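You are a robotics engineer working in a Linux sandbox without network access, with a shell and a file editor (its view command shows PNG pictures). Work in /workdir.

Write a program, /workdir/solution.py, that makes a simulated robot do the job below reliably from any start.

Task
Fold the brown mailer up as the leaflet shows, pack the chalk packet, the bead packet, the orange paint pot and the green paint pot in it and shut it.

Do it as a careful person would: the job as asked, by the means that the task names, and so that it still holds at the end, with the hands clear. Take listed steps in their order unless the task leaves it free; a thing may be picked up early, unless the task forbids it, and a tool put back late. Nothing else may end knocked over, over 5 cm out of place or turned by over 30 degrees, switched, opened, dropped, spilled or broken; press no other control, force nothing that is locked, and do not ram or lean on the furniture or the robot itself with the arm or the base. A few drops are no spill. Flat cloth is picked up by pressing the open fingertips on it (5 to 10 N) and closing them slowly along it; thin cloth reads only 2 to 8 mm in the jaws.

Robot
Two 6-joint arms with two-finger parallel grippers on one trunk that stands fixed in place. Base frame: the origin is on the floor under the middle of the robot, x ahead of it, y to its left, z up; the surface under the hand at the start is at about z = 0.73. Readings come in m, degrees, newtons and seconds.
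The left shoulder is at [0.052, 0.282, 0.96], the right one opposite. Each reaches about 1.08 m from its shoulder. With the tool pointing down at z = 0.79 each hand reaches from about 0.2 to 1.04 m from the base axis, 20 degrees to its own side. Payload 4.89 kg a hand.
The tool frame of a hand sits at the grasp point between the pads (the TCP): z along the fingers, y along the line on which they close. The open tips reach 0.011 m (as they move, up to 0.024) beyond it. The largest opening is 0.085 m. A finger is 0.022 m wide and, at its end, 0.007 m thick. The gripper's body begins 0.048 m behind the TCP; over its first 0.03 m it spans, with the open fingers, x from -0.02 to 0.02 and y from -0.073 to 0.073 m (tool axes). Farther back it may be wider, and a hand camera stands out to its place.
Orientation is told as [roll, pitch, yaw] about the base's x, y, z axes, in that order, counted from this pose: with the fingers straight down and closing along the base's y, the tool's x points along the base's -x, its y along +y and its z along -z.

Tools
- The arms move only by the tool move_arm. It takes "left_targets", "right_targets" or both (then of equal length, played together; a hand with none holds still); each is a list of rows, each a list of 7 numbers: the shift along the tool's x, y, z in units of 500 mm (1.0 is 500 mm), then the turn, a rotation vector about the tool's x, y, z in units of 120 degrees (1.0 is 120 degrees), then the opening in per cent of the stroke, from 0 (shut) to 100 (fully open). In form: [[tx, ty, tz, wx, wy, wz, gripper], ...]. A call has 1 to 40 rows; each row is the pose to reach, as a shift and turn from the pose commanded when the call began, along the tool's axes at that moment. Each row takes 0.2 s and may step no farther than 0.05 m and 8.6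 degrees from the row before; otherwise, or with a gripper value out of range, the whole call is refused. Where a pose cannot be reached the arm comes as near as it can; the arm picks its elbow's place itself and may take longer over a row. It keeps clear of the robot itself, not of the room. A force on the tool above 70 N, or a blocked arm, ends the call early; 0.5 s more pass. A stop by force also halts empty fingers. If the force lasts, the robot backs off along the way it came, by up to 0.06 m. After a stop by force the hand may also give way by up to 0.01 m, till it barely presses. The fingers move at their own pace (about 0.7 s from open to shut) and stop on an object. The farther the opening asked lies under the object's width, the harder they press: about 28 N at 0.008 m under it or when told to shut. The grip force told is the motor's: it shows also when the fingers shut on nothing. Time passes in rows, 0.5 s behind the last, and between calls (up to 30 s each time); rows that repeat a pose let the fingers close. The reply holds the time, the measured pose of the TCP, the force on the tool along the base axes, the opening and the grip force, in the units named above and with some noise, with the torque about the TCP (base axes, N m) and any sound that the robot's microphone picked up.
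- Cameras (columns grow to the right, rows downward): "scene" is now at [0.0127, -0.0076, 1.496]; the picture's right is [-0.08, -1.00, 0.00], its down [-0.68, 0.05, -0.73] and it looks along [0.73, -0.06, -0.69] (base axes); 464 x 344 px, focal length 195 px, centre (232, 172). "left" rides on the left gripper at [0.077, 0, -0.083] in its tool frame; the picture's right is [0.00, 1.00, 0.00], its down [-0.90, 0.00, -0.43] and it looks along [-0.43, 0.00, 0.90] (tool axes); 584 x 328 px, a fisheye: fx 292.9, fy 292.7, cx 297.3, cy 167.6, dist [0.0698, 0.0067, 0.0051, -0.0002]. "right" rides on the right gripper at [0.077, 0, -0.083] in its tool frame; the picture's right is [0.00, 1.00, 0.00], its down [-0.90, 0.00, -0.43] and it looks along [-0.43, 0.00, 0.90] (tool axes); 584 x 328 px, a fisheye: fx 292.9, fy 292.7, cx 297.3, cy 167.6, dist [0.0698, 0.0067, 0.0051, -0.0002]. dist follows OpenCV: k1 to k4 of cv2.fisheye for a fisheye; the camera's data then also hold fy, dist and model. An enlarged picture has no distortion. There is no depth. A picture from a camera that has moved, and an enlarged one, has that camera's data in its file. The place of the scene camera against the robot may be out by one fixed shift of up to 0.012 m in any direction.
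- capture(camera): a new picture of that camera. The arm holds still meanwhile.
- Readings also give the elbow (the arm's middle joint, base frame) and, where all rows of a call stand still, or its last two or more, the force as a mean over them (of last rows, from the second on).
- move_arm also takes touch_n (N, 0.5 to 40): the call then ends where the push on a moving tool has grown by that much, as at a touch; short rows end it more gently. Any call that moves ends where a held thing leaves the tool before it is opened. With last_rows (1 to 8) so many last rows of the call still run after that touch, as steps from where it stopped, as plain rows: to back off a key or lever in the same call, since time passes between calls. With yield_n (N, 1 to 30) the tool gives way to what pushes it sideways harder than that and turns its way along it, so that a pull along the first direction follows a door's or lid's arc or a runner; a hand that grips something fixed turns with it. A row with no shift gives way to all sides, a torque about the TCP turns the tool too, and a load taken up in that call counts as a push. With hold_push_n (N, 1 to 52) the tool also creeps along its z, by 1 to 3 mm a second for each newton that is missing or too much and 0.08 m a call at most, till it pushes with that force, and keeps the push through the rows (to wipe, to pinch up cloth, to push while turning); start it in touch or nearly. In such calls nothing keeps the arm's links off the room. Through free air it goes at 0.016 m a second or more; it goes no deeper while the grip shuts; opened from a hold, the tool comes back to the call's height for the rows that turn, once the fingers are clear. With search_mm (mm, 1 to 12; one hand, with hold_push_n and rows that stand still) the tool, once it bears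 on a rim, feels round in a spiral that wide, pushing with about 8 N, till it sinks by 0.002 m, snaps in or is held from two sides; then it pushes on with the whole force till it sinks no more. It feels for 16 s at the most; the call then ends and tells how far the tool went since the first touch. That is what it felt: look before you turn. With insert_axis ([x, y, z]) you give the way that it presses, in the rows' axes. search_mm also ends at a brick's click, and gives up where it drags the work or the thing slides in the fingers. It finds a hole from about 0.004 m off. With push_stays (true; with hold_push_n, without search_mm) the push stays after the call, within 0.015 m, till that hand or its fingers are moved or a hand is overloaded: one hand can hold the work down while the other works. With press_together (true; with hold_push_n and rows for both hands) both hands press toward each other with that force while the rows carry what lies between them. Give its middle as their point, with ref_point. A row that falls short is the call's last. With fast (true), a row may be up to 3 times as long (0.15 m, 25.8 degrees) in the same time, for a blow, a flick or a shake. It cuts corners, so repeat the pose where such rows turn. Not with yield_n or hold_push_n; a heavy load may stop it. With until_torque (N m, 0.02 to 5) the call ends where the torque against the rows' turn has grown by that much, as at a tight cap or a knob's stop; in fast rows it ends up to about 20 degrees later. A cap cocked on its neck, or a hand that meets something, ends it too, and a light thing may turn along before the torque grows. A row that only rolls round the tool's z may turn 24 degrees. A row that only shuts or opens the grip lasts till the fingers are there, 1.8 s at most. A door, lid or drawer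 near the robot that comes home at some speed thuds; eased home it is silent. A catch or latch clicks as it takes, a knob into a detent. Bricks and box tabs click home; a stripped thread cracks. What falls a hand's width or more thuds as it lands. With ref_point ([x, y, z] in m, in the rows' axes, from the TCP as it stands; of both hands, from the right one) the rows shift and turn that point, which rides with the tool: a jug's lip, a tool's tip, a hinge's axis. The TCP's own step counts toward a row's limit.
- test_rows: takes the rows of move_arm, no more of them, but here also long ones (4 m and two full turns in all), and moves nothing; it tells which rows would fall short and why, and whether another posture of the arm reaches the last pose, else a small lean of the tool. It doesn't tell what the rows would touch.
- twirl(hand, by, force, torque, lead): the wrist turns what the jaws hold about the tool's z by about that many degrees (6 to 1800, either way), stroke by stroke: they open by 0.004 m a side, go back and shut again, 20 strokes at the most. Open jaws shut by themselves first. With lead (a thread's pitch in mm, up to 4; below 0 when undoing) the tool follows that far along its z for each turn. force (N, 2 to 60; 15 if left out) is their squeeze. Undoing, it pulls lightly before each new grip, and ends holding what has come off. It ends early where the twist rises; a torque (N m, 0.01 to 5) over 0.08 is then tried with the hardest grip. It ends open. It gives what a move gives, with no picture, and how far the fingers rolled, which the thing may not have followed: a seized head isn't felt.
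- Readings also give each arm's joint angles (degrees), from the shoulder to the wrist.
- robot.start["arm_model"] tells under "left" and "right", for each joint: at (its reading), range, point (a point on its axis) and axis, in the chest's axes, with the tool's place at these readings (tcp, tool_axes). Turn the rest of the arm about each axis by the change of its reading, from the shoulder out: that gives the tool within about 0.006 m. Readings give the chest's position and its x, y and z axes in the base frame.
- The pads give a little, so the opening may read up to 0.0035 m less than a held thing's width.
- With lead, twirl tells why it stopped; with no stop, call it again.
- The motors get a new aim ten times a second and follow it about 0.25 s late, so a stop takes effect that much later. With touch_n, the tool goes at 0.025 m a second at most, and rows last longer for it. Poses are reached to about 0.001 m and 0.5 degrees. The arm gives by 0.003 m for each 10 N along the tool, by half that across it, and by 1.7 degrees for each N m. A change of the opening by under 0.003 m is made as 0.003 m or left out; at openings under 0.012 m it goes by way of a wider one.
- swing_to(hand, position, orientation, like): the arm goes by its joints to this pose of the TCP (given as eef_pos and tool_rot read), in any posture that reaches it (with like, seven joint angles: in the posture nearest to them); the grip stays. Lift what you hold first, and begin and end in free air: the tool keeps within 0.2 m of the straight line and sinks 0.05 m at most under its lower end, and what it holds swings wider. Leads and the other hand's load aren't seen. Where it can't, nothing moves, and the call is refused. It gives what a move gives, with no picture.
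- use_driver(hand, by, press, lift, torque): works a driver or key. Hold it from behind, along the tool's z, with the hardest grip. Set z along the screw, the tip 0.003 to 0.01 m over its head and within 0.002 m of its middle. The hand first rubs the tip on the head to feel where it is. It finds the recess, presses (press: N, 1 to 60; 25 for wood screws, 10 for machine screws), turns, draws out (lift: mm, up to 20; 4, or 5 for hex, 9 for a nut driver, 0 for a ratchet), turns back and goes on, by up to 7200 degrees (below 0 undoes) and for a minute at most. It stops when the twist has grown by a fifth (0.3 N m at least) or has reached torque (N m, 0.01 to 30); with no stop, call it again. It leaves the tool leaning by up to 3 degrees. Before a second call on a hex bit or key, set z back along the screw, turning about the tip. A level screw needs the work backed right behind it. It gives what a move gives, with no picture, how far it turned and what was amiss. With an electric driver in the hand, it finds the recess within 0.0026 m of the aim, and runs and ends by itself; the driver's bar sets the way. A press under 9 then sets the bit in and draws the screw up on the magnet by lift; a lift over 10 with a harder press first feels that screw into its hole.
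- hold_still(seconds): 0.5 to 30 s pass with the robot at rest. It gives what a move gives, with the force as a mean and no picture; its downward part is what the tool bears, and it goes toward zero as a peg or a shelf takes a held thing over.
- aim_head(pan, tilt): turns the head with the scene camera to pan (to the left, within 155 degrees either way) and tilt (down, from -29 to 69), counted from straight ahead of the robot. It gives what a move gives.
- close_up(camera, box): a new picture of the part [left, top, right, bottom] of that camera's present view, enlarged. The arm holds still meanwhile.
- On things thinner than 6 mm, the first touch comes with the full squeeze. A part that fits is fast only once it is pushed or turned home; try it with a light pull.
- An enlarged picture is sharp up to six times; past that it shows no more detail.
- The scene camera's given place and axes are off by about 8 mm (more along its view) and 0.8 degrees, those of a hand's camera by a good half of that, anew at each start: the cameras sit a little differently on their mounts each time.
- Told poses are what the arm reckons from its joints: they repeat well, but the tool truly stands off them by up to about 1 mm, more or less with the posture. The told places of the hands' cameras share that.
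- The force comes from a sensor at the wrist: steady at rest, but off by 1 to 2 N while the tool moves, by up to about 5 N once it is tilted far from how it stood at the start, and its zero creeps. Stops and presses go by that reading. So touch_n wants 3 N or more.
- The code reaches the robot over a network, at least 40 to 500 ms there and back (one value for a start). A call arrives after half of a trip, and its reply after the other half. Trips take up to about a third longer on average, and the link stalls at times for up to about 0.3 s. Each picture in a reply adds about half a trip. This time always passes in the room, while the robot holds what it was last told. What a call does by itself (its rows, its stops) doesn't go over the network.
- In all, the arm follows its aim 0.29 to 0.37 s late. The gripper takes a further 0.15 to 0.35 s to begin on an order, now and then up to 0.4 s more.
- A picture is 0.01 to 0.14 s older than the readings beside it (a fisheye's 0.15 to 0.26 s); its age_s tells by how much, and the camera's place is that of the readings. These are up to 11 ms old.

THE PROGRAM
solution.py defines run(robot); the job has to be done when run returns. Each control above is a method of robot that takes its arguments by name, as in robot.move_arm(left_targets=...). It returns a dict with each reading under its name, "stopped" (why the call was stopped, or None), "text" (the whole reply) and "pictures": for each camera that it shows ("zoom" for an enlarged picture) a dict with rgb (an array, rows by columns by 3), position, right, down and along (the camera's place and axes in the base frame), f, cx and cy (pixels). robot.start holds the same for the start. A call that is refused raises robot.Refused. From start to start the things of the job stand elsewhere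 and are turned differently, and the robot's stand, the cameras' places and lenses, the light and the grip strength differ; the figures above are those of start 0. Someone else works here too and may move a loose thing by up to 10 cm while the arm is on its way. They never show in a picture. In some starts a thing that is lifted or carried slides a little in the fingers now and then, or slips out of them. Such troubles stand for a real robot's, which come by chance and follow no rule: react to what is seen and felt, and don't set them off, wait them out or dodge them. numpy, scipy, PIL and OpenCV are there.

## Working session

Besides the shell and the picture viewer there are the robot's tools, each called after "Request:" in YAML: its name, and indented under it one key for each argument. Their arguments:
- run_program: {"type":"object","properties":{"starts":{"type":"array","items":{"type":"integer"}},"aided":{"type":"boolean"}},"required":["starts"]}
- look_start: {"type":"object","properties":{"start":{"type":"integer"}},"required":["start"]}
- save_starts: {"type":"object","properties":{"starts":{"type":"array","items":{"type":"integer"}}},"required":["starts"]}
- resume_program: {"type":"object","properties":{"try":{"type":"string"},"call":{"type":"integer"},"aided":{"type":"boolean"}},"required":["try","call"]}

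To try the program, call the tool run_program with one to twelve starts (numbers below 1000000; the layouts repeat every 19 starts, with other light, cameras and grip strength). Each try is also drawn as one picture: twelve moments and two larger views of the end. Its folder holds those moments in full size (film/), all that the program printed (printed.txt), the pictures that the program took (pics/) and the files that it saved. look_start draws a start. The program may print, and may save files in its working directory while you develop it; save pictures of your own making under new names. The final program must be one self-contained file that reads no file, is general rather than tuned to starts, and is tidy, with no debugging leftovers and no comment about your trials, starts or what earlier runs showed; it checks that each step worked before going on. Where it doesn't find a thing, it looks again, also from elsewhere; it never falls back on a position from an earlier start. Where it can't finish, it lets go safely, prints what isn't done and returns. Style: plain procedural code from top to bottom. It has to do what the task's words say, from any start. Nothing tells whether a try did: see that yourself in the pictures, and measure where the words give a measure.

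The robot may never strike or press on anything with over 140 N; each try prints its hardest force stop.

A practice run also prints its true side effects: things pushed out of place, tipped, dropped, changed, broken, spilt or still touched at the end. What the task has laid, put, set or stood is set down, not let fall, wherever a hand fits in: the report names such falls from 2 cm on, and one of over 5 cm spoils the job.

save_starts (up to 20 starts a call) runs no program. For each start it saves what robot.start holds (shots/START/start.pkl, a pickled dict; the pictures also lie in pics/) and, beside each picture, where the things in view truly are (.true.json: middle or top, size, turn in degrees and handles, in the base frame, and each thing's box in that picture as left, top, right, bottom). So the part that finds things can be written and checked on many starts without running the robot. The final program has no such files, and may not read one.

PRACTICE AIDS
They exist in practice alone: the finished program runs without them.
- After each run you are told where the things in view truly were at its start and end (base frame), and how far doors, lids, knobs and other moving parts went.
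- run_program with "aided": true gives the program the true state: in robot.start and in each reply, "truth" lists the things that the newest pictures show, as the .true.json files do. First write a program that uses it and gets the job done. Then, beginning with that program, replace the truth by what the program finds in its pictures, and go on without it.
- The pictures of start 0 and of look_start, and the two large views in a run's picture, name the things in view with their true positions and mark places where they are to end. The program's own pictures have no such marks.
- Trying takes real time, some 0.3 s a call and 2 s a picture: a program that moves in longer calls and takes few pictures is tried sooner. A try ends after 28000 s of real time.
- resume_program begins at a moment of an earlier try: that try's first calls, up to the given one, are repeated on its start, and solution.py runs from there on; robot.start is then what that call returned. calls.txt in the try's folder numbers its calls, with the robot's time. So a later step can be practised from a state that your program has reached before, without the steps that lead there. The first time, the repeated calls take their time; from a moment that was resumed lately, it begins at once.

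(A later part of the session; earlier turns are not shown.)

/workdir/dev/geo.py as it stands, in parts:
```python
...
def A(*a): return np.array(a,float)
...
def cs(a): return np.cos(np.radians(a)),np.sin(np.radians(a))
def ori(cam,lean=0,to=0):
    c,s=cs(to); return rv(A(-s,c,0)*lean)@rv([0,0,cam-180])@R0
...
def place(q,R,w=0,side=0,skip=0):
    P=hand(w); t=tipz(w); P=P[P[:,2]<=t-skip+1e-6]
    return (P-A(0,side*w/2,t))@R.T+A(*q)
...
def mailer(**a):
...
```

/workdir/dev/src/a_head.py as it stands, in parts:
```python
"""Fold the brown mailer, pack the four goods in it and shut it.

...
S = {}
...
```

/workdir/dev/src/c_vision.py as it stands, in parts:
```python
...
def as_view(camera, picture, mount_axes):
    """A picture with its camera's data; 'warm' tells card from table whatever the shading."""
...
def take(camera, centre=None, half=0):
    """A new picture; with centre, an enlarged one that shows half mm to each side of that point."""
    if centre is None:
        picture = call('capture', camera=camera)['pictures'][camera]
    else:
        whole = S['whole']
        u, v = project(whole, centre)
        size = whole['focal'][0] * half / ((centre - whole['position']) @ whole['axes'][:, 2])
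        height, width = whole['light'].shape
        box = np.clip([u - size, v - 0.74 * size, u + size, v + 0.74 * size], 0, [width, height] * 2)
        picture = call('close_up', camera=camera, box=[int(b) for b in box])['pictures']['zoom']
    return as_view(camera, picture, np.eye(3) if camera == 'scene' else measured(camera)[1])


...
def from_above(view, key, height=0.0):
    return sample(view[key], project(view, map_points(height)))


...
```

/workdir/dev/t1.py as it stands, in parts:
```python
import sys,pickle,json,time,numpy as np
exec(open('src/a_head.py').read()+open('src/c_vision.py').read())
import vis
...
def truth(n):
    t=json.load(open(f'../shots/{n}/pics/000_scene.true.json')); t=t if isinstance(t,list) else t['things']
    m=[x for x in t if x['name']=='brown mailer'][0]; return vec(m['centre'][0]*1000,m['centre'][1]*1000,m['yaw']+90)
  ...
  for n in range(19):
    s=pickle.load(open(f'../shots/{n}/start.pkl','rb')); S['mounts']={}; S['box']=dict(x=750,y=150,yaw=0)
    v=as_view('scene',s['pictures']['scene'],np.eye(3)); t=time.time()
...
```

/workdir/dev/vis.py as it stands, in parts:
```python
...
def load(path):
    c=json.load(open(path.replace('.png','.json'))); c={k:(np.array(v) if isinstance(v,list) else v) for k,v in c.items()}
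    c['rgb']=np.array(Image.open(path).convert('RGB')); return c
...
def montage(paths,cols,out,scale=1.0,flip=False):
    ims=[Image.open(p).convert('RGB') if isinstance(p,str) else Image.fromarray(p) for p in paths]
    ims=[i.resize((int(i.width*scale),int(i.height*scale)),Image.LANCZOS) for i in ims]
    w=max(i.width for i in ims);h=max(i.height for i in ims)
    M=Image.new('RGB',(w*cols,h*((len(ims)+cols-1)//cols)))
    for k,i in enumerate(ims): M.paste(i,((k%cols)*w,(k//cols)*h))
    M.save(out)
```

View /workdir/start0/pics/000_scene.png

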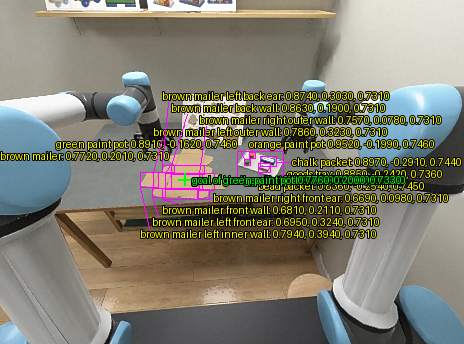

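```bash
cd /workdir/dev; cat > t2.py <<'E'
import pickle,json,numpy as np
exec(open('src/a_head.py').read()+open('src/c_vision.py').read())
import vis
ims=[]
for n in range(19):
    s=pickle.load(open(f'../shots/{n}/start.pkl','rb')); S['mounts']={}
    v=as_view('scene',s['pictures']['scene'],np.eye(3))
    im=np.nan_to_num(from_above(v,'rgb')).astype(np.uint8)[::-1,::-1].copy()
    cv2.putText(im,str(n),(5,20),0,0.7,(255,255,0),2)
    for x in range(400,1300,200): cv2.line(im,(0,int(250-(x-300)/4)),(8,int(250-(x-300)/4)),(255,0,0)); 
    cv2.line(im,(200,240),(200,250),(255,0,0))
    ims.append(im)
    t=json.load(open(f'../shots/{n}/pics/000_scene.true.json')); t=t if isinstance(t,list) else t['things']
    print(n,[(x['name'][:9],[round(c*1000) for c in x.get('centre',x.get('top'))[:2]],round(x.get('yaw',0))) for x in t if not x['name'].startswith('brown mailer ') and not x['name'].startswith('goal')])
vis.montage(ims,5,'/tmp/lay.png')
print([x for x in t if not x['name'].startswith('brown mailer ')])
E
python t2.py
```

```text
0 [('brown mai', [772, 201], -97), ('chalk pac', [897, -291], 149), ('bead pack', [836, -254], 149), ('orange pa', [952, -199], 149), ('green pai', [891, -162], 149), ('goods tra', [885, -242], 149)]
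1 [('brown mai', [638, 123], -106), ('chalk pac', [779, -358], 170), ('bead pack', [708, -346], 170), ('orange pa', [796, -253], 170), ('green pai', [725, -241], 170), ('goods tra', [749, -318], 170)]
2 [('brown mai', [717, 169], -63), ('chalk pac', [720, -248], 110), ('bead pack', [695, -180], 110), ('orange pa', [820, -210], 110), ('green pai', [795, -143], 110), ('goods tra', [740, -202], 110)]
3 [('brown mai', [571, 35], -106), ('chalk pac', [808, -257], -118), ('bead pack', [775, -321], -118), ('orange pa', [713, -208], -118), ('green pai', [680, -271], -118)]
4 [('brown mai', [758, 37], -55), ('chalk pac', [825, -253], -71), ('bead pack', [848, -321], -71), ('orange pa', [724, -288], -71), ('green pai', [747, -356], -71)]
5 [('brown mai', [695, 100], -115), ('chalk pac', [820, -215], -108), ('bead pack', [797, -284], -108), ('orange pa', [718, -182], -108), ('green pai', [695, -250], -108)]
6 [('brown mai', [699, 200], -112), ('chalk pac', [764, -253], -155), ('bead pack', [699, -283], -155), ('orange pa', [719, -156], -155), ('green pai', [654, -186], -155)]
7 [('brown mai', [750, 10], -69), ('chalk pac', [807, -269], -100), ('bead pack', [795, -340], -100), ('orange pa', [702, -251], -100), ('green pai', [690, -322], -100), ('goods tra', [767, -299], -100)]
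8 [('brown mai', [844, 274], 66), ('chalk pac', [841, -173], 171), ('bead pack', [770, -161], 171), ('orange pa', [858, -67], 171), ('green pai', [787, -56], 171), ('goods tra', [811, -133], 171)]
9 [('brown mai', [711, 110], -57), ('chalk pac', [706, -196], -29), ('bead pack', [769, -231], -29), ('orange pa', [654, -290], -29), ('green pai', [717, -325], -29), ('goods tra', [720, -244], -29)]
10 [('brown mai', [778, 180], -62), ('chalk pac', [816, -256], -162), ('bead pack', [748, -278], -162), ('orange pa', [783, -154], -162), ('green pai', [715, -176], -162), ('goods tra', [771, -233], -162)]
11 [('brown mai', [736, 191], -32), ('chalk pac', [754, -178], 174), ('bead pack', [682, -171], 174), ('orange pa', [765, -71], 174), ('green pai', [693, -64], 174)]
12 [('brown mai', [705, 172], -117), ('chalk pac', [798, -174], 86), ('bead pack', [804, -102], 86), ('orange pa', [905, -182], 86), ('green pai', [911, -111], 86), ('goods tra', [836, -141], 86)]
13 [('brown mai', [721, 202], -124), ('chalk pac', [666, -164], 8), ('bead pack', [737, -154], 8), ('orange pa', [681, -270], 8), ('green pai', [752, -260], 8)]
14 [('brown mai', [719, 107], -72), ('chalk pac', [878, -277], 173), ('bead pack', [807, -269], 173), ('orange pa', [891, -171], 173), ('green pai', [819, -163], 173), ('goods tra', [847, -238], 173)]
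15 [('brown mai', [722, 73], -119), ('chalk pac', [804, -350], 131), ('bead pack', [757, -295], 131), ('orange pa', [885, -280], 131), ('green pai', [838, -226], 131), ('goods tra', [807, -300], 131)]
16 [('brown mai', [691, 141], -128), ('chalk pac', [737, -285], 71), ('bead pack', [761, -217], 71), ('orange pa', [839, -320], 71), ('green pai', [862, -252], 71), ('goods tra', [782, -263], 71)]
17 [('brown mai', [696, 162], -93), ('chalk pac', [723, -224], 45), ('bead pack', [774, -173], 45), ('orange pa', [799, -299], 45), ('green pai', [850, -249], 45)]
18 [('brown mai', [787, 187], -69), ('chalk pac', [886, -292], 161), ('bead pack', [818, -268], 161), ('orange pa', [921, -191], 161), ('green pai', [853, -167], 161), ('goods tra', [863, -247], 161)]
[{'name': 'brown mailer', 'centre': [0.787, 0.187, 0.731], 'size': [0.181, 0.118, 0.003], 'yaw': -69.0, 'tilt': 0, 'foot_top_z': [0.73, 0.733], 'box': [164, 162, 203, 187]}, {'name': 'chalk packet', 'centre': [0.886, -0.292, 0.744], 'size': [0.04, 0.086, 0.02], 'yaw': 161.0, 'tilt': 0, 'foot_top_z': [0.734, 0.754], 'box': [260, 151, 277, 160]}, {'name': 'bead packet', 'centre': [0.818, -0.268, 0.745], 'size': [0.04, 0.062, 0.022], 'yaw': 161.0, 'tilt': 0, 'foot_top_z': [0.734, 0.756], 'box': [261, 159, 273, 168]}, {'name': 'orange paint pot', 'centre': [0.921, -0.191, 0.746], 'size': [0.035, 0.035, 0.024], 'yaw': 161.0, 'tilt': 0, 'foot_top_z': [0.734, 0.758], 'box': [247, 149, 253, 156]}, {'name': 'green paint pot', 'centre': [0.853, -0.167, 0.746], 'size': [0.035, 0.035, 0.024], 'yaw': 161.0, 'tilt': 0, 'foot_top_z': [0.734, 0.758], 'box': [245, 157, 251, 164]}, {'name': 'goods tray', 'centre': [0.863, -0.247, 0.736], 'size': [0.16, 0.24, 0.012], 'yaw': 161.0, 'tilt': 0, 'foot_top_z': [0.73, 0.742], 'box': [238, 147, 284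, 173]}]
```

View /tmp/lay.png

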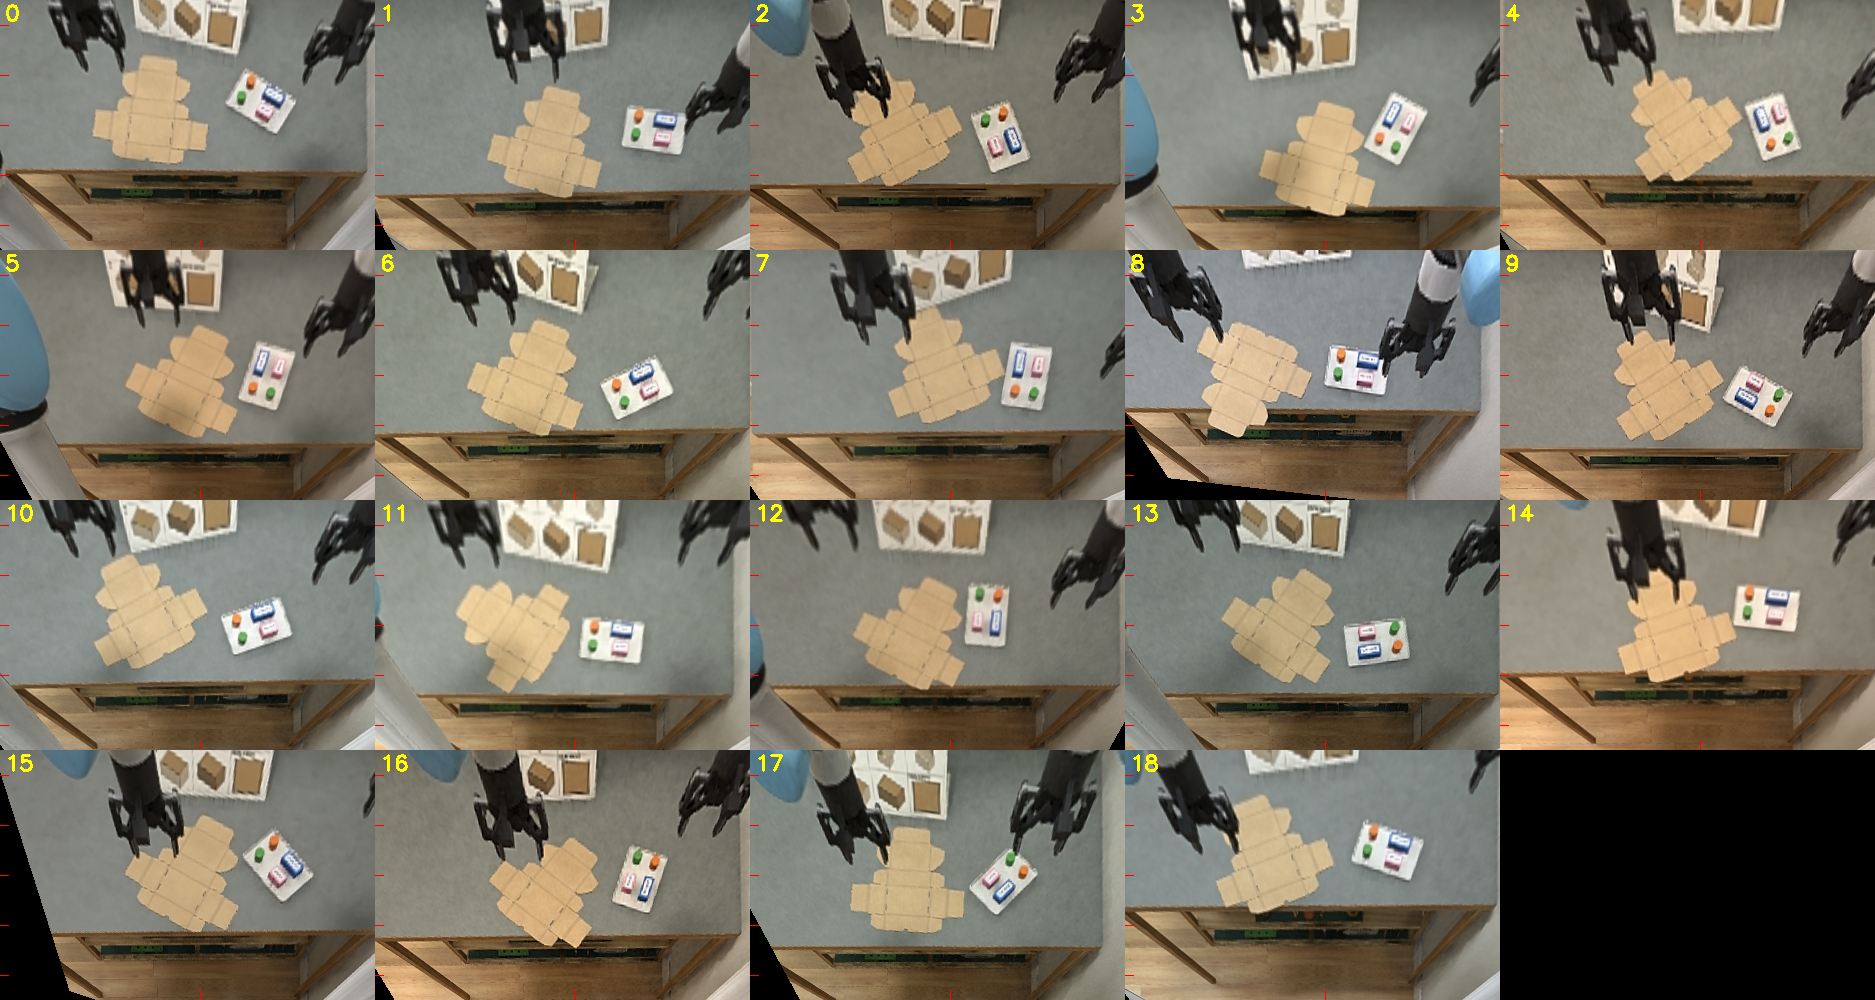

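```bash
cd /workdir; for r in 019 020 021 022 029 031 033 034 035 036 037 038; do echo "== $r"; cut -c1-210 runs/${r}_start17/printed.txt | grep -v "^ *zoom" | head -40; done 2>/dev/null | cut -c1-170 | head -210
```

```text
== 019
   pin left 7.7 [ 4.6  0.1 22.5]
   scoop z -0.0 [-8.7  1.   1.5] [-8.  -2.   2.7] B=0 F=49 lbe=0 lfe=0 LO=0 LT=-0 rbe=0 rfe=0 RO=0 RT=-0 @[1. 0. 1.] y-93.0 t0
grip 3.3 [5.2 1.3 1.9] [-0.1  -0.57  0.02] B=0 F=88 lbe=0 lfe=0 LO=1 LT=-0 rbe=0 rfe=0 RO=0 RT=-0 @[3. 0. 1.] y-93.0 t0
[-0.7 -1.4  4.4] [ 0.17 -0.26  0.01] B=-0 F=90 lfe=0 LO=0 LT=-0 rbe=0 rfe=0 RI=-0 RO=0 RT=-0 @[0. 0. 1.] y-93.0 t0
   carried [-1.6 -1.3  6.3] [0.12 0.03 0.  ] 0.0029
   M moved [1. 0.] 0.0 tilt 0
   M moved [20.  0.] 0.0 tilt 0
B=-0 F=51 lfe=0 LO=0 LT=-0 rbe=0 rfe=0 RI=-0 RO=0 RT=-0 @[0. 0. 2.] y0.0 t0 14
   pin left 9.4 [ 1.7  0.6 19.4]
F=90.3 [-0.8 -3.5 -2.2]
128 F=125.0 lfe=0.0 rfe=0.0 [-0.1 -4.   0.6] [-32.5333  35.1064  44.5135] [ 1.7  0.9 19.4] 20
   free B=0 F=66 lbe=0 lfe=0 lw=0 LO=0 LT=-0 Lid=-0 rbe=0 rfe=0 @[0. 0. 1.] y0.0 t0 21
128 F=125.1 lfe=0.0 rfe=0.0 [ 0.9 -3.3  1.1] [-32.8953  35.4064  44.1311] [ 1.5  0.8 19.4] 22
  held F=125.7 [ 0.  -3.   0.9]
   free B=0 F=74 lbe=0 lfe=0 lw=0 LO=0 LT=-0 Lid=-0 rbe=0 rfe=0 @[0. 0. 1.] y0.0 t0 24
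145 F=140.9 lfe=-12.2 rfe=-12.2 [-1.7 -7.6  3.8] [-20.9332  35.362   34.3134] [ 1.3  1.2 19. ] 25
   free B=0 F=79 lbe=0 lfe=-1 lw=0 LO=0 LT=-0 Lid=-0 rbe=0 rfe=-1 @[0. 0. 1.] y0.0 t0 26
155 F=147.9 lfe=-29.3 rfe=-29.3 [ -4.1 -11.   10.8] [-17.0332  35.762   28.8134] [ 2.5  2.3 18.5] 27
   free B=0 F=83 lbe=0 lfe=-12 lw=0 LO=0 LT=-0 Lid=-0 rbe=0 rfe=-12 @[0. 0. 1.] y0.0 t0 28
165 F=156.9 lfe=-62.6 rfe=-62.6 [-2.7 -6.4  9.2] [-13.2951  35.424   21.7311] [ 2.9  1.8 19.5] 29
   free B=0 F=88 lbe=0 lfe=-31 lw=0 LO=0 LT=-0 Lid=-0 rbe=0 rfe=-31 @[1. 0. 1.] y0.0 t0 30
175 F=160.9 lfe=-76.8 rfe=-76.8 [ -5.9 -11.5  17. ] [-12.1951  35.324   18.3311] [ 3.3  2.1 18.5] 31
   free B=0 F=92 lbe=0 lfe=-38 lw=0 LO=0 LT=-0 Lid=-0 rbe=0 rfe=-38 @[1. 0. 1.] y0.0 t0 32
== 020
F=139.6 lfe=-9.5 [-2.1 -8.   3. ]
   free B=0 F=83 lbe=0 lfe=-1 lw=0 LO=0 LT=-0 Lid=-0 rbe=0 RO=0 @[0. 0. 1.] y0.0 t0 22
   pin right 6.5 [ 4.8 -0.6 20.2]
   scoop z 0.0 [-0.6 12.6 -1.1] [-0.3  6.   0.7] B=-0 F=83 lfe=-1 lw=0 LO=0 Lid=1 rfe=-1 rw=0 RO=0 tuck flap=57 @[-3.  1.  1.] y0.0 t0
[-0.9  3.   0.2] B=3 F=83 lfe=-1 lw=0 LO=0 Lid=6 rfe=-1 rw=0 RO=0 tuck flap=54 @[-3.  1.  1.] y0.0 t0
free B=-0 F=83 lbe=0 lfe=-1 LO=0 LT=-0 Lid=0 rfe=-1 RO=0 tuck flap=27 @[-3.  1.  1.] y0.0 t0 34
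(290, 14) B=0.4 Lid=0.9 [ 1.   1.1 -0.9]
(283, 55) B=6.4 Lid=5.5 [ 0.4  0.4 -1.5]
(262, 100) B=13.7 Lid=11.0 [ 0.7  1.4 -1.9]
(222, 150) B=27.0 Lid=13.5 [ 0.5  1.3 -0.7]
(185, 178) B=38.0 Lid=14.1 [ 0.5  2.1 -1.3]
(143, 193) B=47.9 Lid=14.8 [1.1 2.3 1.3]
(142, 150) B=38.3 Lid=14.6 [0.9 3.8 3.7]
(116, 107) B=13.5 Lid=-0.4 [ 1.1 -0.2 -0.7]
(100, 68) B=13.5 Lid=-0.4 [ 1.1  0.2 -0.7]
(87, 44) B=13.3 Lid=-0.9 [ 1.   0.  -0.7]
100 B=13 F=83 lbe=0 lfe=-1 LO=0 Lid=-1 rbe=0 rfe=-1 rw=0 RO=0 @[-2.  1.  1.] y0.0 t0 [ 1.   1.  -0.3] [-0.2 -6.9 21.8]
120 B=13 F=83 lbe=0 lfe=-1 LO=0 LT=-0 Lid=-1 rbe=0 rfe=-1 RO=0 @[-2.  1.  1.] y0.0 t0 [ 0.6  0.1 -0.5] [ 0.  -6.7 21.5]
135 B=13 F=83 lbe=0 lfe=-1 LO=0 LT=-0 Lid=-1 rbe=0 rfe=-1 RO=0 @[-2.  1.  1.] y0.0 t0 [ 0.3  0.3 -0.6] [ 0.  -6.2 21.8]
144 B=13 F=83 lbe=0 lfe=-1 LO=0 LT=-0 Lid=-1 rbe=0 rfe=-1 RO=0 @[-2.  1.  1.] y0.0 t0 [ 1.1  0.1 -0.4] [-0.1 -6.6 21.6]
   free B=12 F=83 lfe=-1 lw=0 LO=0 Lid=-2 rfe=-1 rw=0 RO=0 tuck flap=46 @[-1.  2.  1.] y0.0 t0 52
== 021
(315, 22) B=-0.0 Lid=0.5 tuck flap=26.8 [ 0.9 -0.1 -1.1]
(290, 22) B=-0.0 Lid=-0.0 tuck flap=30.0 [0.1 7.5 2.9]
(272, 50) B=-0.0 Lid=2.4 tuck flap=53.1 [ 1.5  3.6 -0.6]
(230, 58) B=-0.0 Lid=0.7 tuck flap=99.0 [0.3 2.3 1.1]
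(190, 58) B=-0.0 Lid=4.6 tuck flap=131.2 [1.4 2.7 0.3]
(150, 55) B=0.0 Lid=-0.1 tuck flap=66.0 [ 1.   0.2 -0.7]
(120, 48) B=0.0 Lid=-0.0 tuck flap=72.0 [0.7 2.2 0. ]
(100, 42) B=0.0 Lid=-0.0 tuck flap=94.8 [1.1 0.8 0.5]
80 B=6 F=83 lbe=0 lfe=-1 LO=0 Lid=7 rbe=0 rfe=-1 rw=0 RO=0 tuck flap=107 @[-2.  1.  1.] y0.0 t0 [ 1.1  2.2 -0.9] [-0.4 -8.4 22. ]
100 B=-0 F=83 lbe=0 lfe=-1 LO=0 LT=-0 Lid=0 rbe=0 rfe=-1 rw=0 RO=0 @[-2.  1.  1.] y0.0 t0 [ 1.5  0.2 -0.2] [-0.5 -8.8 22.3]
120 B=-0 F=83 lbe=0 lfe=-1 LO=0 LT=-0 Lid=0 rbe=0 rfe=-1 RO=0 RT=-0 @[-2.  1.  1.] y0.0 t0 [ 0.4  1.  -0.7] [-0.5 -8.3 22.4]
135 B=-0 F=83 lbe=0 lfe=-1 LO=0 LT=-0 Lid=0 rbe=0 rfe=-1 RO=0 RT=-0 @[-2.  1.  1.] y0.0 t0 [ 0.5  0.9 -0.6] [-0.5 -7.9 22.3]
144 B=-0 F=83 lbe=0 lfe=-1 LO=0 LT=-0 Lid=0 rbe=0 rfe=-1 RO=0 RT=-0 @[-2.  1.  1.] y0.0 t0 [ 0.8  0.1 -0.6] [-0.9 -7.7 22.2]
   free B=-0 F=83 lbe=0 lfe=-1 lw=0 LO=0 Lid=0 rfe=-1 rw=0 RO=0 tuck flap=66 @[-1.  1.  1.] y0.0 t0 50
== 022
grip 3.3 [0.4 5.2 1.4] B=-0.0 Lid=0.1 tuck flap=90.8
10 B=4.0 Lid=9.0 tuck flap=79.7 [-1.4 10.2  0.7] 3.3
30 B=13.9 Lid=24.5 tuck flap=53.4 [0.3 5.5 0.6] 3.3
50 B=31.7 Lid=28.1 tuck flap=31.5 [1.5 3.2 0.5] 3.3
70 B=51.3 Lid=28.7 tuck flap=11.5 [0.7 4.2 2.5] 3.3
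90 B=72.0 Lid=27.8 tuck flap=-8.7 [-0.2  2.9  3. ] 3.3
100 B=81.7 Lid=28.3 tuck flap=-19.0 [-0.4  1.7  2.7] 3.3
free B=32 F=83 lbe=0 lfe=-1 LO=0 LT=-0 rbe=0 rfe=-1 RO=0 RT=-0 tuck flap=10 @[-2.  1.  1.] y0.0 t0 42
(150, 45) B=38.0 Lid=12.4 tuck flap=9.8 [ 0.6  0.1 -0.6]
(120, 45) B=44.9 Lid=13.9 tuck flap=9.8 [ 0.6  0.3 -0.4]
(100, 42) B=55.3 Lid=12.1 tuck flap=None [-2.9  6.9  6.2]
80 B=81 F=83 lbe=0 lfe=-1 lw=0 LO=0 Lid=12 rbe=0 rfe=-1 rw=0 RO=0 @[-2.  1.  1.] y0.0 t0 [ 0.3  4.1 -0.5] [-0.3 -7.2 22.2]
100 B=101 F=83 lbe=0 lfe=-1 lw=0 LO=0 Lid=12 rbe=0 rfe=-1 rw=0 RO=0 @[-2.  1.  1.] y0.0 t0 [ 0.7  3.5 -2.5] [-0.5 -7.9 22.4]
120 B=118 F=83 lbe=0 lfe=-1 lw=0 LO=0 Lid=-6 rbe=0 rfe=-1 rw=0 RO=0 @[-2.  1.  1.] y0.0 t0 [ 1.   6.9 -0.4] [-0.8 -7.8 22.4]
135 B=131 F=83 lbe=0 lfe=-1 lw=0 LO=0 Lid=-28 rbe=0 rfe=-1 rw=0 RO=0 @[-2.  1.  1.] y0.0 t0 [-0.1  9.9  3. ] [-0.4 -8.4 22.4]
144 B=137 F=83 lbe=-5 lfe=-1 lw=0 LO=0 Lid=-39 rbe=-5 rfe=-1 rw=0 RO=0 @[-2.  1.  1.] y0.0 t0 [-1.4 10.5  5. ] [-0.1 -8.4 22.3]
   free B=76 F=83 lbe=-1 lfe=-1 lw=0 LO=0 Lid=-20 rbe=-1 rfe=-1 RO=0 tuck flap=3 @[-2.  1.  1.] y0.0 t0 55
== 029
F=82.1 B=81.7 lfe=89.9 lbe=None LO=90.4 LT=49.4 LI=121.7 [ 0.6 -1.3  0.2] 14.1 [] 110
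F=82.1 B=81.7 lfe=89.9 lbe=None LO=90.3 LT=49.5 LI=120.7 [-0.4  1.4 -1.1] [-0.8 -1.7 -1.2] [] 113
76 F=82.1 B=81.7 lfe=89.9 lbe=None LO=90.3 LT=49.5 LI=120.7 [-0.1  1.3 -1. ] [-0.8 -1.6 -0.8] [20.1264 88.0031 75.2229] [] 115
72 F=82.1 B=81.7 lfe=89.9 lbe=None LO=90.3 LT=49.5 LI=120.7 [-0.4  1.2 -1. ] [-0.3 -2.7  1.2] [20.1529 87.6078 72.1229] [] 116
68 F=82.1 B=81.7 lfe=89.8 lbe=None LO=90.2 LT=50.5 LI=119.8 [ 0.2  3.4 -1.1] [-0.9 -4.9  4.4] [20.9617 87.3691 70.2725] [] 117
64 F=82.1 B=81.8 lfe=89.7 lbe=None LO=90.1 LT=52.3 LI=118.7 [ 0.2  4.1 -1.3] [-0.7 -5.4  7.4] [21.0539 86.6083 68.0923] [] 118
60 F=82.1 B=81.8 lfe=89.9 lbe=None LO=90.3 LT=52.9 LI=119.9 [-0.6  3.9 -0.9] [ 0.4 -4.7  2.4] [20.9264 86.7031 59.9229] [] 119
56 F=82.1 B=81.8 lfe=89.9 lbe=None LO=90.3 LT=52.9 LI=120.1 [-0.8  4.3 -0.7] [-0.2 -5.2  2.2] [20.4264 86.4031 56.1229] [] 120
52 F=82.1 B=81.8 lfe=89.9 lbe=None LO=90.3 LT=53.1 LI=120.3 [-0.8  4.8 -0.9] [ 0.3 -5.7  2.9] [20.2264 86.6031 52.3229] [] 121
48 F=82.1 B=81.8 lfe=89.9 lbe=None LO=90.3 LT=53.6 LI=120.4 [-1.4  4.9 -0.8] [ 0.7 -6.1  2.9] [20.2264 86.2031 48.4229] [] 122
F=82.1 B=81.8 lfe=89.9 lbe=None LO=90.3 LT=53.6 LI=120.0 []
F=82.1 B=81.8 lfe=89.4 lbe=None LO=89.2 LT=44.9 LI=112.3 []
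F=82.1 B=81.8 lfe=89.3 lbe=None LO=89.0 LT=42.3 LI=111.0 [] 127
== 031
F=84.0 B=83.9 lfe=78.7 lbe=78.6 LO=40.1 LT=9.7 LI=19.4
(150, 100) F=82.3 B=82.0 lfe=81.1 lbe=80.9 LO=52.3 LT=10.9 LI=22.9 [-0.3  1.  -0.2] 98
(110, 100) F=81.7 B=80.9 lfe=85.7 lbe=85.5 LO=72.3 LT=13.3 LI=27.5 [-0.4  1.4 -0.1] 99
(80, 98) F=81.7 B=80.9 lfe=89.3 lbe=89.3 LO=89.0 LT=14.1 LI=29.0 [-0.9  1.5  0.3] 100
(79, 85) F=81.7 B=80.9 lfe=89.7 lbe=89.7 LO=90.2 LT=19.7 LI=41.0 [-0.2  0.8  2. ] 101
(82, 76) F=81.7 B=80.9 lfe=88.9 lbe=88.9 LO=87.1 LT=25.9 LI=56.1 [ 0.9 -0.2  4.5] 102
F=81.7 B=80.9 lfe=88.4 lbe=88.4 LO=84.7 LT=37.1 LI=59.0 [-2.6  2.  10.3] [-0.058  84.7417 72.6001]
F=81.7 B=80.9 lfe=88.2 lbe=88.1 LO=83.4 LT=51.1 LI=46.7 [-0.1  1.  11.8] [-0.174  84.8833 71.3005] 104
90 F=81.7 B=80.9 lfe=87.8 lbe=87.7 LO=82.0 LT=67.1 LI=37.5 [1.5 1.6 8.8] [-0.9 -1.7 -1.4] [] 109
120 F=81.7 B=81.2 lfe=88.0 lbe=87.9 LO=82.9 LT=58.3 LI=59.6 [ 0.7  0.  10.3] [ 0.2 -3.2  1.5] [] 110
150 F=82.5 B=82.5 lfe=89.0 lbe=89.0 LO=87.4 LT=64.5 LI=78.6 [ 0.9 -0.3  7.6] [-0.7 -2.4 -0.3] [] 111
165 F=82.8 B=82.7 lfe=89.3 lbe=89.3 LO=88.6 LT=76.1 LI=80.7 [0.5 0.4 4.8] [-0.3 -3.2 -0.6] [] 112
175 F=82.9 B=82.8 lfe=89.3 lbe=89.3 LO=88.7 LT=79.0 LI=80.2 [0.  0.1 3.9] [-1.7 -3.  -0.9] [] 113
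180 F=82.9 B=82.9 lfe=89.3 lbe=89.3 LO=88.9 LT=79.9 LI=83.9 [-0.8  0.8  4.8] [ 0.1 -3.  -1.2] [] 114
184 F=83.1 B=83.1 lfe=89.4 lbe=89.4 LO=89.0 LT=80.9 LI=87.4 [-0.7  0.9  4.3] [-0.8 -4.6 -1.4] [] 115
188 F=83.1 B=83.1 lfe=80.9 lbe=80.9 LO=49.6 LT=45.8 LI=48.2 [-0.2  0.2  0. ] [-1.3 -2.3 -1.1] [] 116
25 F=83.1 B=83.1 lfe=80.9 lbe=80.9 LO=49.6 LT=45.8 LI=48.2 [0.2 1.2 0.6] [-0.6 -2.8 -1.5] 53.8 [] 117
35 F=83.1 B=83.1 lfe=80.9 lbe=80.9 LO=49.6 LT=45.8 LI=48.2 [2.7 4.7 6.1] [-2.2 -5.6 -8.3] 42.1 [] 118
45 F=83.1 B=83.1 lfe=80.9 lbe=80.9 LO=49.6 LT=45.8 LI=48.2 [ 0.1  6.7 14.5] [ -2.   -8.  -15.7] 26.8 [] 119
F=83.1 B=83.1 lfe=80.9 lbe=80.9 LO=49.6 LT=45.8 LI=48.2 []
F=83.1 B=83.1 lfe=80.9 lbe=80.9 LI=48.2 [] 122
== 033
F=81.9 B=81.6 lfe=89.8 lbe=90.4 LO=90.2 LT=60.2 LI=37.7 [ 3.6  1.7 32.3] [-0.  81.9 70.1] 99
F=82.8 B=82.8 lfe=89.6 lbe=89.9 LO=90.1 LT=72.2 LI=30.0 [ 4.4  0.8 30. ] [-0.2 81.1 68.9] 100
F=84.1 B=84.1 lfe=89.6 lbe=89.6 LO=90.0 LT=88.6 LI=21.3 [ 4.7 -0.6 26.6] [-0.4 80.4 67.2] 101
F=84.4 B=84.4 lfe=89.6 lbe=89.6 LO=89.9 LT=90.4 LI=21.0 [ 4.2 -0.5 26. ] [-0.5 80.5 67. ] 102
F=84.6 B=84.6 lfe=89.5 lbe=89.5 LO=89.8 LT=91.4 LI=21.0 [ 4.1 -0.2 26.4] [-0.7 80.6 67. ] 103
free F=84.6 B=84.6 lfe=82.4 lbe=82.4 LO=50.5 LT=53.0 LI=20.8 104
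F=84.6 B=84.6 lfe=82.4 lbe=82.4 LO=50.4 LT=53.0 LI=20.8
(130, 88, 50, 55) F=84.6 B=84.6 lfe=82.4 lbe=82.4 LO=50.4 LT=53.0 LI=20.8 [ 1.1  0.2 -0.1] 55.2 106 []
(85, 90, 50, 55) F=83.7 B=83.6 lfe=84.7 lbe=84.7 LO=63.9 LT=58.0 LI=21.3 [ 0.9  0.5 -0.6] 55.2 107 []
(58, 84, 50, 55) F=83.6 B=83.3 lfe=88.8 lbe=88.8 LO=85.9 LT=53.4 LI=20.9 [ 1.8  1.9 -0.8] 55.2 108 []
(48, 68, 30, 52) F=83.6 B=83.3 lfe=89.0 lbe=88.9 LO=86.7 LT=69.4 LI=26.6 [ 0.3  0.7 -0.7] 52.4 109 []
(53, 48, 10, 41) F=83.7 B=83.6 lfe=89.5 lbe=89.5 LO=89.5 LT=83.0 LI=39.3 [0.7 0.7 0.3] 41.6 110 []
(68, 38, 0, 25) F=84.2 B=84.2 lfe=89.6 lbe=89.6 LO=88.7 LT=90.6 LI=59.2 [0.  0.6 3.4] 25.5 111 []
(78, 36, 0, 16) F=84.3 B=84.3 lfe=89.4 lbe=89.4 LO=89.0 LT=90.6 LI=73.4 [ 0.6 -6.3  1.8] 17.6 112 []
(84, 36, 0, 12) F=84.3 B=84.4 lfe=89.4 lbe=89.4 LO=89.0 LT=83.5 LI=83.6 [  0.5 -11.2   4.6] 16.1 113 []
(87, 36, 0, 8) F=84.3 B=84.4 lfe=89.4 lbe=89.4 LO=89.0 LT=80.5 LI=88.1 [  0.  -11.6   5.2] 15.2 114 []
F=84.3 B=84.4 lfe=89.3 lbe=89.3 LO=88.6 LT=76.2 LI=85.6 [] 116
F=84.4 B=84.3 lfe=82.2 lbe=82.2 LO=50.7 LT=53.4 LI=49.4 117
== 034
F=82.2 B=81.8 lfe=89.9 LO=90.4 LT=59.3 LI=120.3 [1.6 3.8 0.4] 9.2 [] 111 RT=-0 @[-1.  2.  1.] y-90.0 t0
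F=82.2 B=82.0 lfe=89.9 LO=90.4 LT=59.6 LI=119.9 [ 0.2  1.3 -1. ] [-1.2 -2.  -0.8] [] 114
(72, 0) F=82.2 B=82.0 lfe=90.0 LO=90.4 LT=59.7 LI=119.9 [ 0.2  1.8 -1. ] [-0.9 -1.4 -0.8] [20.2 95.7 76.4] [] 115
(66, 10) F=82.2 B=82.0 lfe=90.0 LO=90.4 LT=59.7 LI=119.9 [ 0.   1.3 -1.3] [ 0.3 -2.   2.1] [18.9 96.2 71.6] [] 116
(59, 24) F=82.2 B=82.1 lfe=90.0 LO=90.4 LT=60.0 LI=119.6 [-1.   1.6 -1.1] [ 1.7 -2.3 11.9] [18.6 96.  71.2] [] 117
F=82.2 B=82.2 lfe=90.0 LO=90.4 LT=60.2 LI=119.4 []
12 F=82.3 B=82.2 lfe=89.6 LO=90.0 LT=61.9 LI=114.8 [ 0.   0.4 -1.2] [ 1.4 -2.  11.9] 12.3 [] 119
10.5 F=82.3 B=82.3 lfe=89.7 LO=90.1 LT=63.0 LI=114.8 [-0.5 -0.4 -0.6] [ 1.4 -2.1 11.8] 10.3 [] 120
7 F=82.4 B=82.4 lfe=89.8 LO=90.2 LT=63.9 LI=115.9 [-0.2  0.6 -0.5] [ 1.1 -2.9 11.6] 9.2 [] 121
12 F=82.4 B=82.4 lfe=89.6 LO=89.9 LT=64.0 LI=112.9 [-0.4 -0.5 -0.7] [ 0.7 -2.2 11.5] 12.3 [] 122
F=82.4 B=82.4 lfe=89.6 LO=89.9 LT=60.9 LI=113.8 []
F=82.4 B=82.4 lfe=89.3 LO=88.7 LT=50.4 LI=104.3 [] 125
== 035
F=82.2 B=81.8 lfe=89.9 LO=90.4 LT=59.3 LI=120.3 [1.6 3.8 0.4] 9.2 [] 111 RT=-0 @[-1.  2.  1.] y-90.0 t0
F=82.2 B=82.0 lfe=89.9 LO=90.4 LT=59.6 LI=119.9 [ 0.2  1.5 -1.1] [-1.2 -2.  -0.8] [] 114
(59, 16) F=82.2 B=82.1 lfe=90.0 LO=90.4 LT=60.3 LI=119.3 [ 0.9  3.  -1.1] [-1.3 -3.8 13.8] [18.6 97.  71.8] [] 115
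(50, 28) F=82.2 B=82.2 lfe=89.9 LO=90.3 LT=61.5 LI=118.2 [ 1.5  3.4 -1.4] [ 1.6 -3.6 27.1] [18.4 96.6 71.5] [] 116
F=82.4 B=82.4 lfe=89.8 LO=90.2 LT=63.8 LI=116.0 []
12 F=82.8 B=82.8 lfe=89.6 LO=90.0 LT=69.3 LI=107.5 [-0.8  1.2 -1.2] [ 1.7 -3.  25.7] 12.3 [18.2 97.3 70.5] [] 118
9.8 F=82.8 B=82.8 lfe=89.5 LO=89.7 LT=69.7 LI=107.3 [-1.1  1.8 -1. ] [ 1.  -3.6 26.2] 11.7 [17.9 96.9 70.4] [] 119
9.8 F=82.8 B=82.8 lfe=89.5 LO=89.7 LT=69.7 LI=107.5 [-2.5  2.5 -1.3] [ 3.4 -4.1 31.8] 11.2 [17.6 96.7 70.4] [] 121
9.8 F=82.8 B=82.8 lfe=89.5 LO=89.7 LT=69.9 LI=107.6 [-3.2  2.8 -1.2] [ 4.8 -4.1 41.2] 11.2 [17.4 96.7 70.4] [] 123
F=82.8 B=82.8 lfe=89.6 LO=90.0 LT=67.6 LI=112.0 []
F=82.8 B=82.8 lfe=89.2 LO=88.4 LT=54.0 LI=99.9 [] 126
== 036
F=82.2 B=81.9 lfe=89.9 LO=90.4 LT=58.9 LI=120.6 [-2.   2.4 -1.2] 9.2 [] 111 RT=-0 @[-1.  2.  1.] y-90.0 t0
F=82.2 B=82.0 lfe=89.9 LO=90.4 LT=59.6 LI=120.0 [-0.3  1.2 -1. ] [-1.2 -2.  -0.8] [] 114
(59, 16) F=82.2 B=82.1 lfe=90.0 LO=90.4 LT=60.3 LI=119.3 [ 0.5  2.6 -1. ] [-1.2 -3.6 13.9] [18.4 97.4 71.8] [] 115
(50, 28) F=82.2 B=82.2 lfe=89.9 LO=90.3 LT=61.2 LI=118.4 [ 1.   2.7 -1.3] [ 1.9 -3.2 27.3] [18.2 96.5 71.3] [] 116
F=82.3 B=82.3 lfe=89.8 LO=90.3 LT=62.7 LI=117.0 []
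6 F=82.6 B=82.6 lfe=89.6 LO=90.0 LT=67.5 LI=112.5 [-1.4  3.5 -1. ] [ 3.2 -4.4 35.2] 9.2 [17.6 96.6 70.6] [] 119
6 F=82.8 B=82.8 lfe=89.6 LO=90.0 LT=69.2 LI=110.8 [-1.9  3.5 -0.7] [ 3.1 -4.1 34.8] 9.2 [17.4 96.5 70.4] [] 120
   !! {'heard': 'click, click'}
9.4 F=87.7 B=87.6 lfe=89.5 LO=89.7 LT=80.6 LI=99.7 [-2.3  4.6 -0.8] [ 2.4 -4.5 33. ] 9.7 [17.3 96.6 69.5] ['heard: click, click'] 121
9.4 F=87.9 B=87.8 lfe=89.5 LO=89.7 LT=81.3 LI=99.0 [-2.8  4.8 -0.9] [ 2.  -4.6 32.9] 9.7 [17.1 96.6 69.4] [] 122
0 F=87.9 B=87.9 lfe=89.6 LO=90.0 LT=81.3 LI=99.0 [-2.8  4.1 -0.4] [ 1.6 -5.5 33. ] 9.7 [17.1 96.3 69.4] [] 123
9.4 F=88.0 B=87.9 lfe=89.5 LO=89.7 LT=82.7 LI=97.7 [-1.5  3.9 -1.5] [ 1.7 -4.3 32.6] 9.7 [16.9 96.8 69.2] [] 124
13 F=88.0 B=87.9 lfe=89.5 LO=89.6 LT=83.8 LI=96.6 [-0.7  0.8 -1.5] [ 1.5 -2.3 32.6] 12.3 [16.7 97.4 69. ] [] 125
F=88.0 B=87.9 lfe=89.5 LO=89.6 LT=82.7 LI=96.6 []
F=88.0 B=87.9 lfe=89.5 LO=89.6 LT=82.7 LI=96.6 [] 128
== 037
   M moved [-2.  2.] 1.0 tilt 0
   pin left 7.1 [ 3.8 -2.  15.3]
  ear -1 1 [-2.9 -2.2 -2.7] F=88.2 B=88.2 rfe=-37.4 rbe=145.8 RO=0.1 RT=-0.1 RI=-0.1
   free F=87.8 B=88.2 rfe=-37.4 rbe=85.3 RO=0.1 RT=-0.1 RI=-0.1 139
  ear -1 -1 [ 0.7 -1.   0.7] F=88.2 B=88.7 rfe=148.7 rbe=85.3 RO=0.1 RT=-0.1 RI=-0.1
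   free F=88.2 B=88.7 rfe=87.1 rbe=68.6 RO=0.1 RT=-0.1 RI=-0.1 144
   repin -0.1 [ 5.8 -1.7 25.3]
   scoop z -0.1 [-1.2 -7.   1.1] [ 0.4 -4.1  0.8] B=89 F=88 lfe=90 LI=97 lw=0 LO=90 LT=82 Lid=-28 rbe=69 rfe=87 RI=32 rw=-1 RO=0 RT=20 @[-1.  1.  1.] y-90.0 t0
grip 3.3 [-0.9  1.2 -0.4] B=89 F=88 lfe=90 LI=97 lw=0 LO=90 LT=82 Lid=-27 rbe=69 rfe=87 RI=63 rw=-1 RO=7 RT=20 @[-1.  1.  1.] y-90.0 t0
30 B=86 F=88 lfe=90 LI=97 lw=0 LO=90 LT=82 Lid=-27 rbe=80 rfe=87 RI=43 rw=-1 RO=35 RT=11 @[-1.  1.  1.] y-90.0 t0 [ 0.9  7.  -7.4]
60 B=87 F=88 lfe=90 LI=97 lw=0 LO=90 LT=82 Lid=-27 rbe=86 rfe=87 RI=24 rw=-1 RO=60 RT=6 @[-1.  1.  3.] y-90.0 t1 [  0.9   3.3 -10.7]
88 B=87 F=88 lfe=90 LI=97 lw=0 LO=90 LT=82 Lid=-27 rbe=89 rfe=89 RI=2 rw=-1 RO=85 RT=2 @[-1.  1.  5.] y-90.0 t2 [  1.   -1.7 -12.3]
free B=88 F=88 lfe=90 LI=97 lw=0 LO=90 LT=82 Lid=-27 rbe=85 rfe=87 RI=22 rw=-1 RO=40 RT=8 @[-2.  2.  1.] y-90.0 t0 159
fork F=87.6 B=87.8 rfe=90.1 rbe=90.1 RO=90.4 RT=31.0 RI=132.2 [1.5 8.2 2.5] 16.5 161
   !!STOP stopped in row 3 (right hand): the held thing left the tool; the commanded pose is now the measured one
F=87.7 B=88.0 rfe=89.9 rbe=89.9 RO=90.4 RT=58.3 RI=121.2 [ 2.  -2.7  3.5] 9.2 [] 163 RT=58 @[-6. -2.  1.] y-90.0 t0
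press F=87.8 B=88.0 rfe=90.0 rbe=90.0 RO=90.4 RT=60.6 RI=119.0 [ 0.8 -0.9  2.2] [ 1.9 -1.  17.8] [ 18.4 -94.6  70.8] [] 167
9.4 F=87.8 B=88.0 rfe=89.6 rbe=89.6 RO=89.9 RT=69.2 RI=109.6 [-2.6  0.9 -2. ] [ 2.3 -0.6 15.6] 10.3 [] 168
3 F=87.8 B=88.1 rfe=89.6 rbe=89.6 RO=90.0 RT=69.6 RI=110.4 [-0.2 -2.   2.4] [ 2.3 -0.2 15.6] 9.2 [] 169
9.4 F=87.9 B=88.1 rfe=89.6 rbe=89.6 RO=89.9 RT=69.2 RI=109.6 [-1.9 -2.7 -1.9] [ 1.9  0.  15.9] 10.3 [] 170
3 F=87.9 B=88.1 rfe=89.6 rbe=89.6 RO=90.0 RT=69.5 RI=110.6 [-3.8 -1.7 -1.7] [ 2.   0.1 15.4] 9.2 [] 171
9.4 F=87.9 B=88.1 rfe=89.6 rbe=89.6 RO=89.9 RT=69.3 RI=109.6 [-1.1  0.6 -1.9] [ 1.9 -0.6 15.5] 10.3 [] 172
F=88.0 B=88.1 rfe=89.4 rbe=89.4 RO=88.5 RT=53.4 RI=104.5 [] 174
== 038
22 F=87.8 B=88.0 rfe=89.6 rbe=89.6 RO=89.9 RT=69.3 RI=109.6 [-2.5  1.2 -1.9] [ 4.3 -0.7 21.8] 10.3 [] 169
   F=87.8 B=88.0 rfe=89.6 rbe=89.6 RO=90.0 RT=70.1 RI=110.0 []
   F=87.9 B=88.1 rfe=89.5 rbe=89.5 RO=89.7 RT=78.2 RI=102.0 []
   !! {'heard': 'click, click'}
28 F=89.1 B=88.9 rfe=89.6 rbe=89.6 RO=90.0 RT=80.3 RI=100.0 [-1.7 -0.3 -2. ] [ 5.7  0.1 26. ] 9.7 ['heard: click, click'] 172
F=89.2 B=89.1 rfe=89.5 rbe=89.5 RO=89.7 RT=78.8 RI=100.5 [] 176
   M moved [-9. -1.] 0.0 tilt 0
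  got orange paint pot 35.2 [ 0.  -0.5 -0.5]
  over 35.2 [-0.3 -0.7 -0.4]
  down [-1.  -0.9  3.7]
```

```bash
cd /workdir/dev; cat > g3.py <<'E'
from geo import *
import itertools,sys
def clear(P,trees): return {k:round(float(t.query(P,distance_upper_bound=30)[0].min())-1.35,1) for k,t in trees.items()}
BS=(0,40,80,100,120,138,154)
def setup(e,other):
    me,ot=('lfe','lbe') if e<0 else ('lbe','lfe'); out={}
    for b in BS:
        M=mailer(Lid=-21,LO=0,LT=0,LI=0,RO=0,RT=0,RI=0,**{me:b,ot:other}); out[b]=({k:cKDTree(M[k]) for k in ('F','B',ot,'Lid','lw','LO')},cKDTree(M[me]))
    return out
def ev(e,TT,r,dc,L0,L1,Lx,z=11,verbose=False,floor=-99):
    worst=(99,)
    for b in BS[::-1]:
        T,own=TT[b]; c,sn=cs(b); u=A(-e*sn,c,0); n=A(e*c,sn,0); an=np.degrees(np.arctan2(n[1],n[0]))
        v=A(Lx,L0,0)+L1*n; lean=np.linalg.norm(v); R=ori(an+dc,lean,np.degrees(np.arctan2(v[1],v[0])))
        d=1.35+7*abs(R[:,1]@n)+10*abs(R[:,0]@n)
        P=place(A(e*59,87,z)+u*r+n*d,R,0,skip=30); P=P[P[:,2]<260][::3]
        o=clear(P,T); o['own']=round(float(own.query(P,distance_upper_bound=30)[0].min())+4,1); k=min(o,key=o.get)
        if verbose: print(b,round(lean),o)
        if o[k]<worst[0]: worst=(o[k],k,b)
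        if worst[0]<floor: break
    return worst
if __name__=='__main__':
  for e,other in ((-1,88),(1,-20),(1,88),(-1,0)):
    TT=setup(e,other); out=[]
    for r,dc,L0,L1,Lx in itertools.product((30,40),(-25,0,25),(0,15,30,40),(8,16,25),(-20,-10,0,10)):
        if L0+L1>52: continue
        out.append((ev(e,TT,r,dc,L0,L1,Lx,floor=1),r,dc,L0,L1,Lx))
    print(e,other); [print('  ',o) for o in sorted(out,reverse=True)[:6]]; sys.stdout.flush()
E
time python g3.py
```

```text
-1 88
   ((5.4, 'own', 138), 30, -25, 0, 25, -20)
   ((5.2, 'own', 154), 40, -25, 40, 8, -10)
   ((5.2, 'own', 138), 30, -25, 15, 16, -10)
   ((4.8, 'own', 154), 40, -25, 0, 25, -20)
   ((4.7, 'own', 154), 40, -25, 30, 8, -10)
   ((4.7, 'own', 138), 40, -25, 0, 8, -10)
1 -20
   ((8.2, 'B', 154), 40, 0, 15, 25, 10)
   ((5.8, 'lfe', 154), 30, 25, 30, 16, 0)
   ((5.1, 'own', 0), 40, -25, 40, 8, -10)
   ((4.1, 'lw', 40), 30, 0, 15, 25, 10)
   ((3.4, 'lfe', 154), 40, 25, 30, 16, 0)
   ((3.2, 'lw', 154), 30, 25, 40, 8, 0)
1 88
   ((3.2, 'lw', 154), 30, 25, 40, 8, 0)
   ((1.1, 'lfe', 138), 30, 25, 30, 16, 0)
   ((0.9, 'lfe', 120), 40, 25, 15, 8, 0)
   ((0.9, 'lfe', 120), 30, 25, 0, 8, -10)
   ((0.9, 'F', 154), 40, -25, 0, 16, -10)
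   ((0.8, 'lw', 154), 40, -25, 30, 16, 10)
-1 0
   ((6.7, 'lbe', 154), 40, 0, 40, 8, 0)
   ((6.6, 'lbe', 154), 30, 0, 30, 16, 0)
   ((6.1, 'F', 154), 40, 0, 30, 8, 0)
   ((6.0, 'own', 0), 30, 25, 30, 16, 0)
   ((5.8, 'own', 0), 30, 0, 40, 8, 0)
   ((5.7, 'F', 154), 30, 0, 30, 8, 0)
real	0m4.932s
user	0m4.995s
sys	0m0.056s
```

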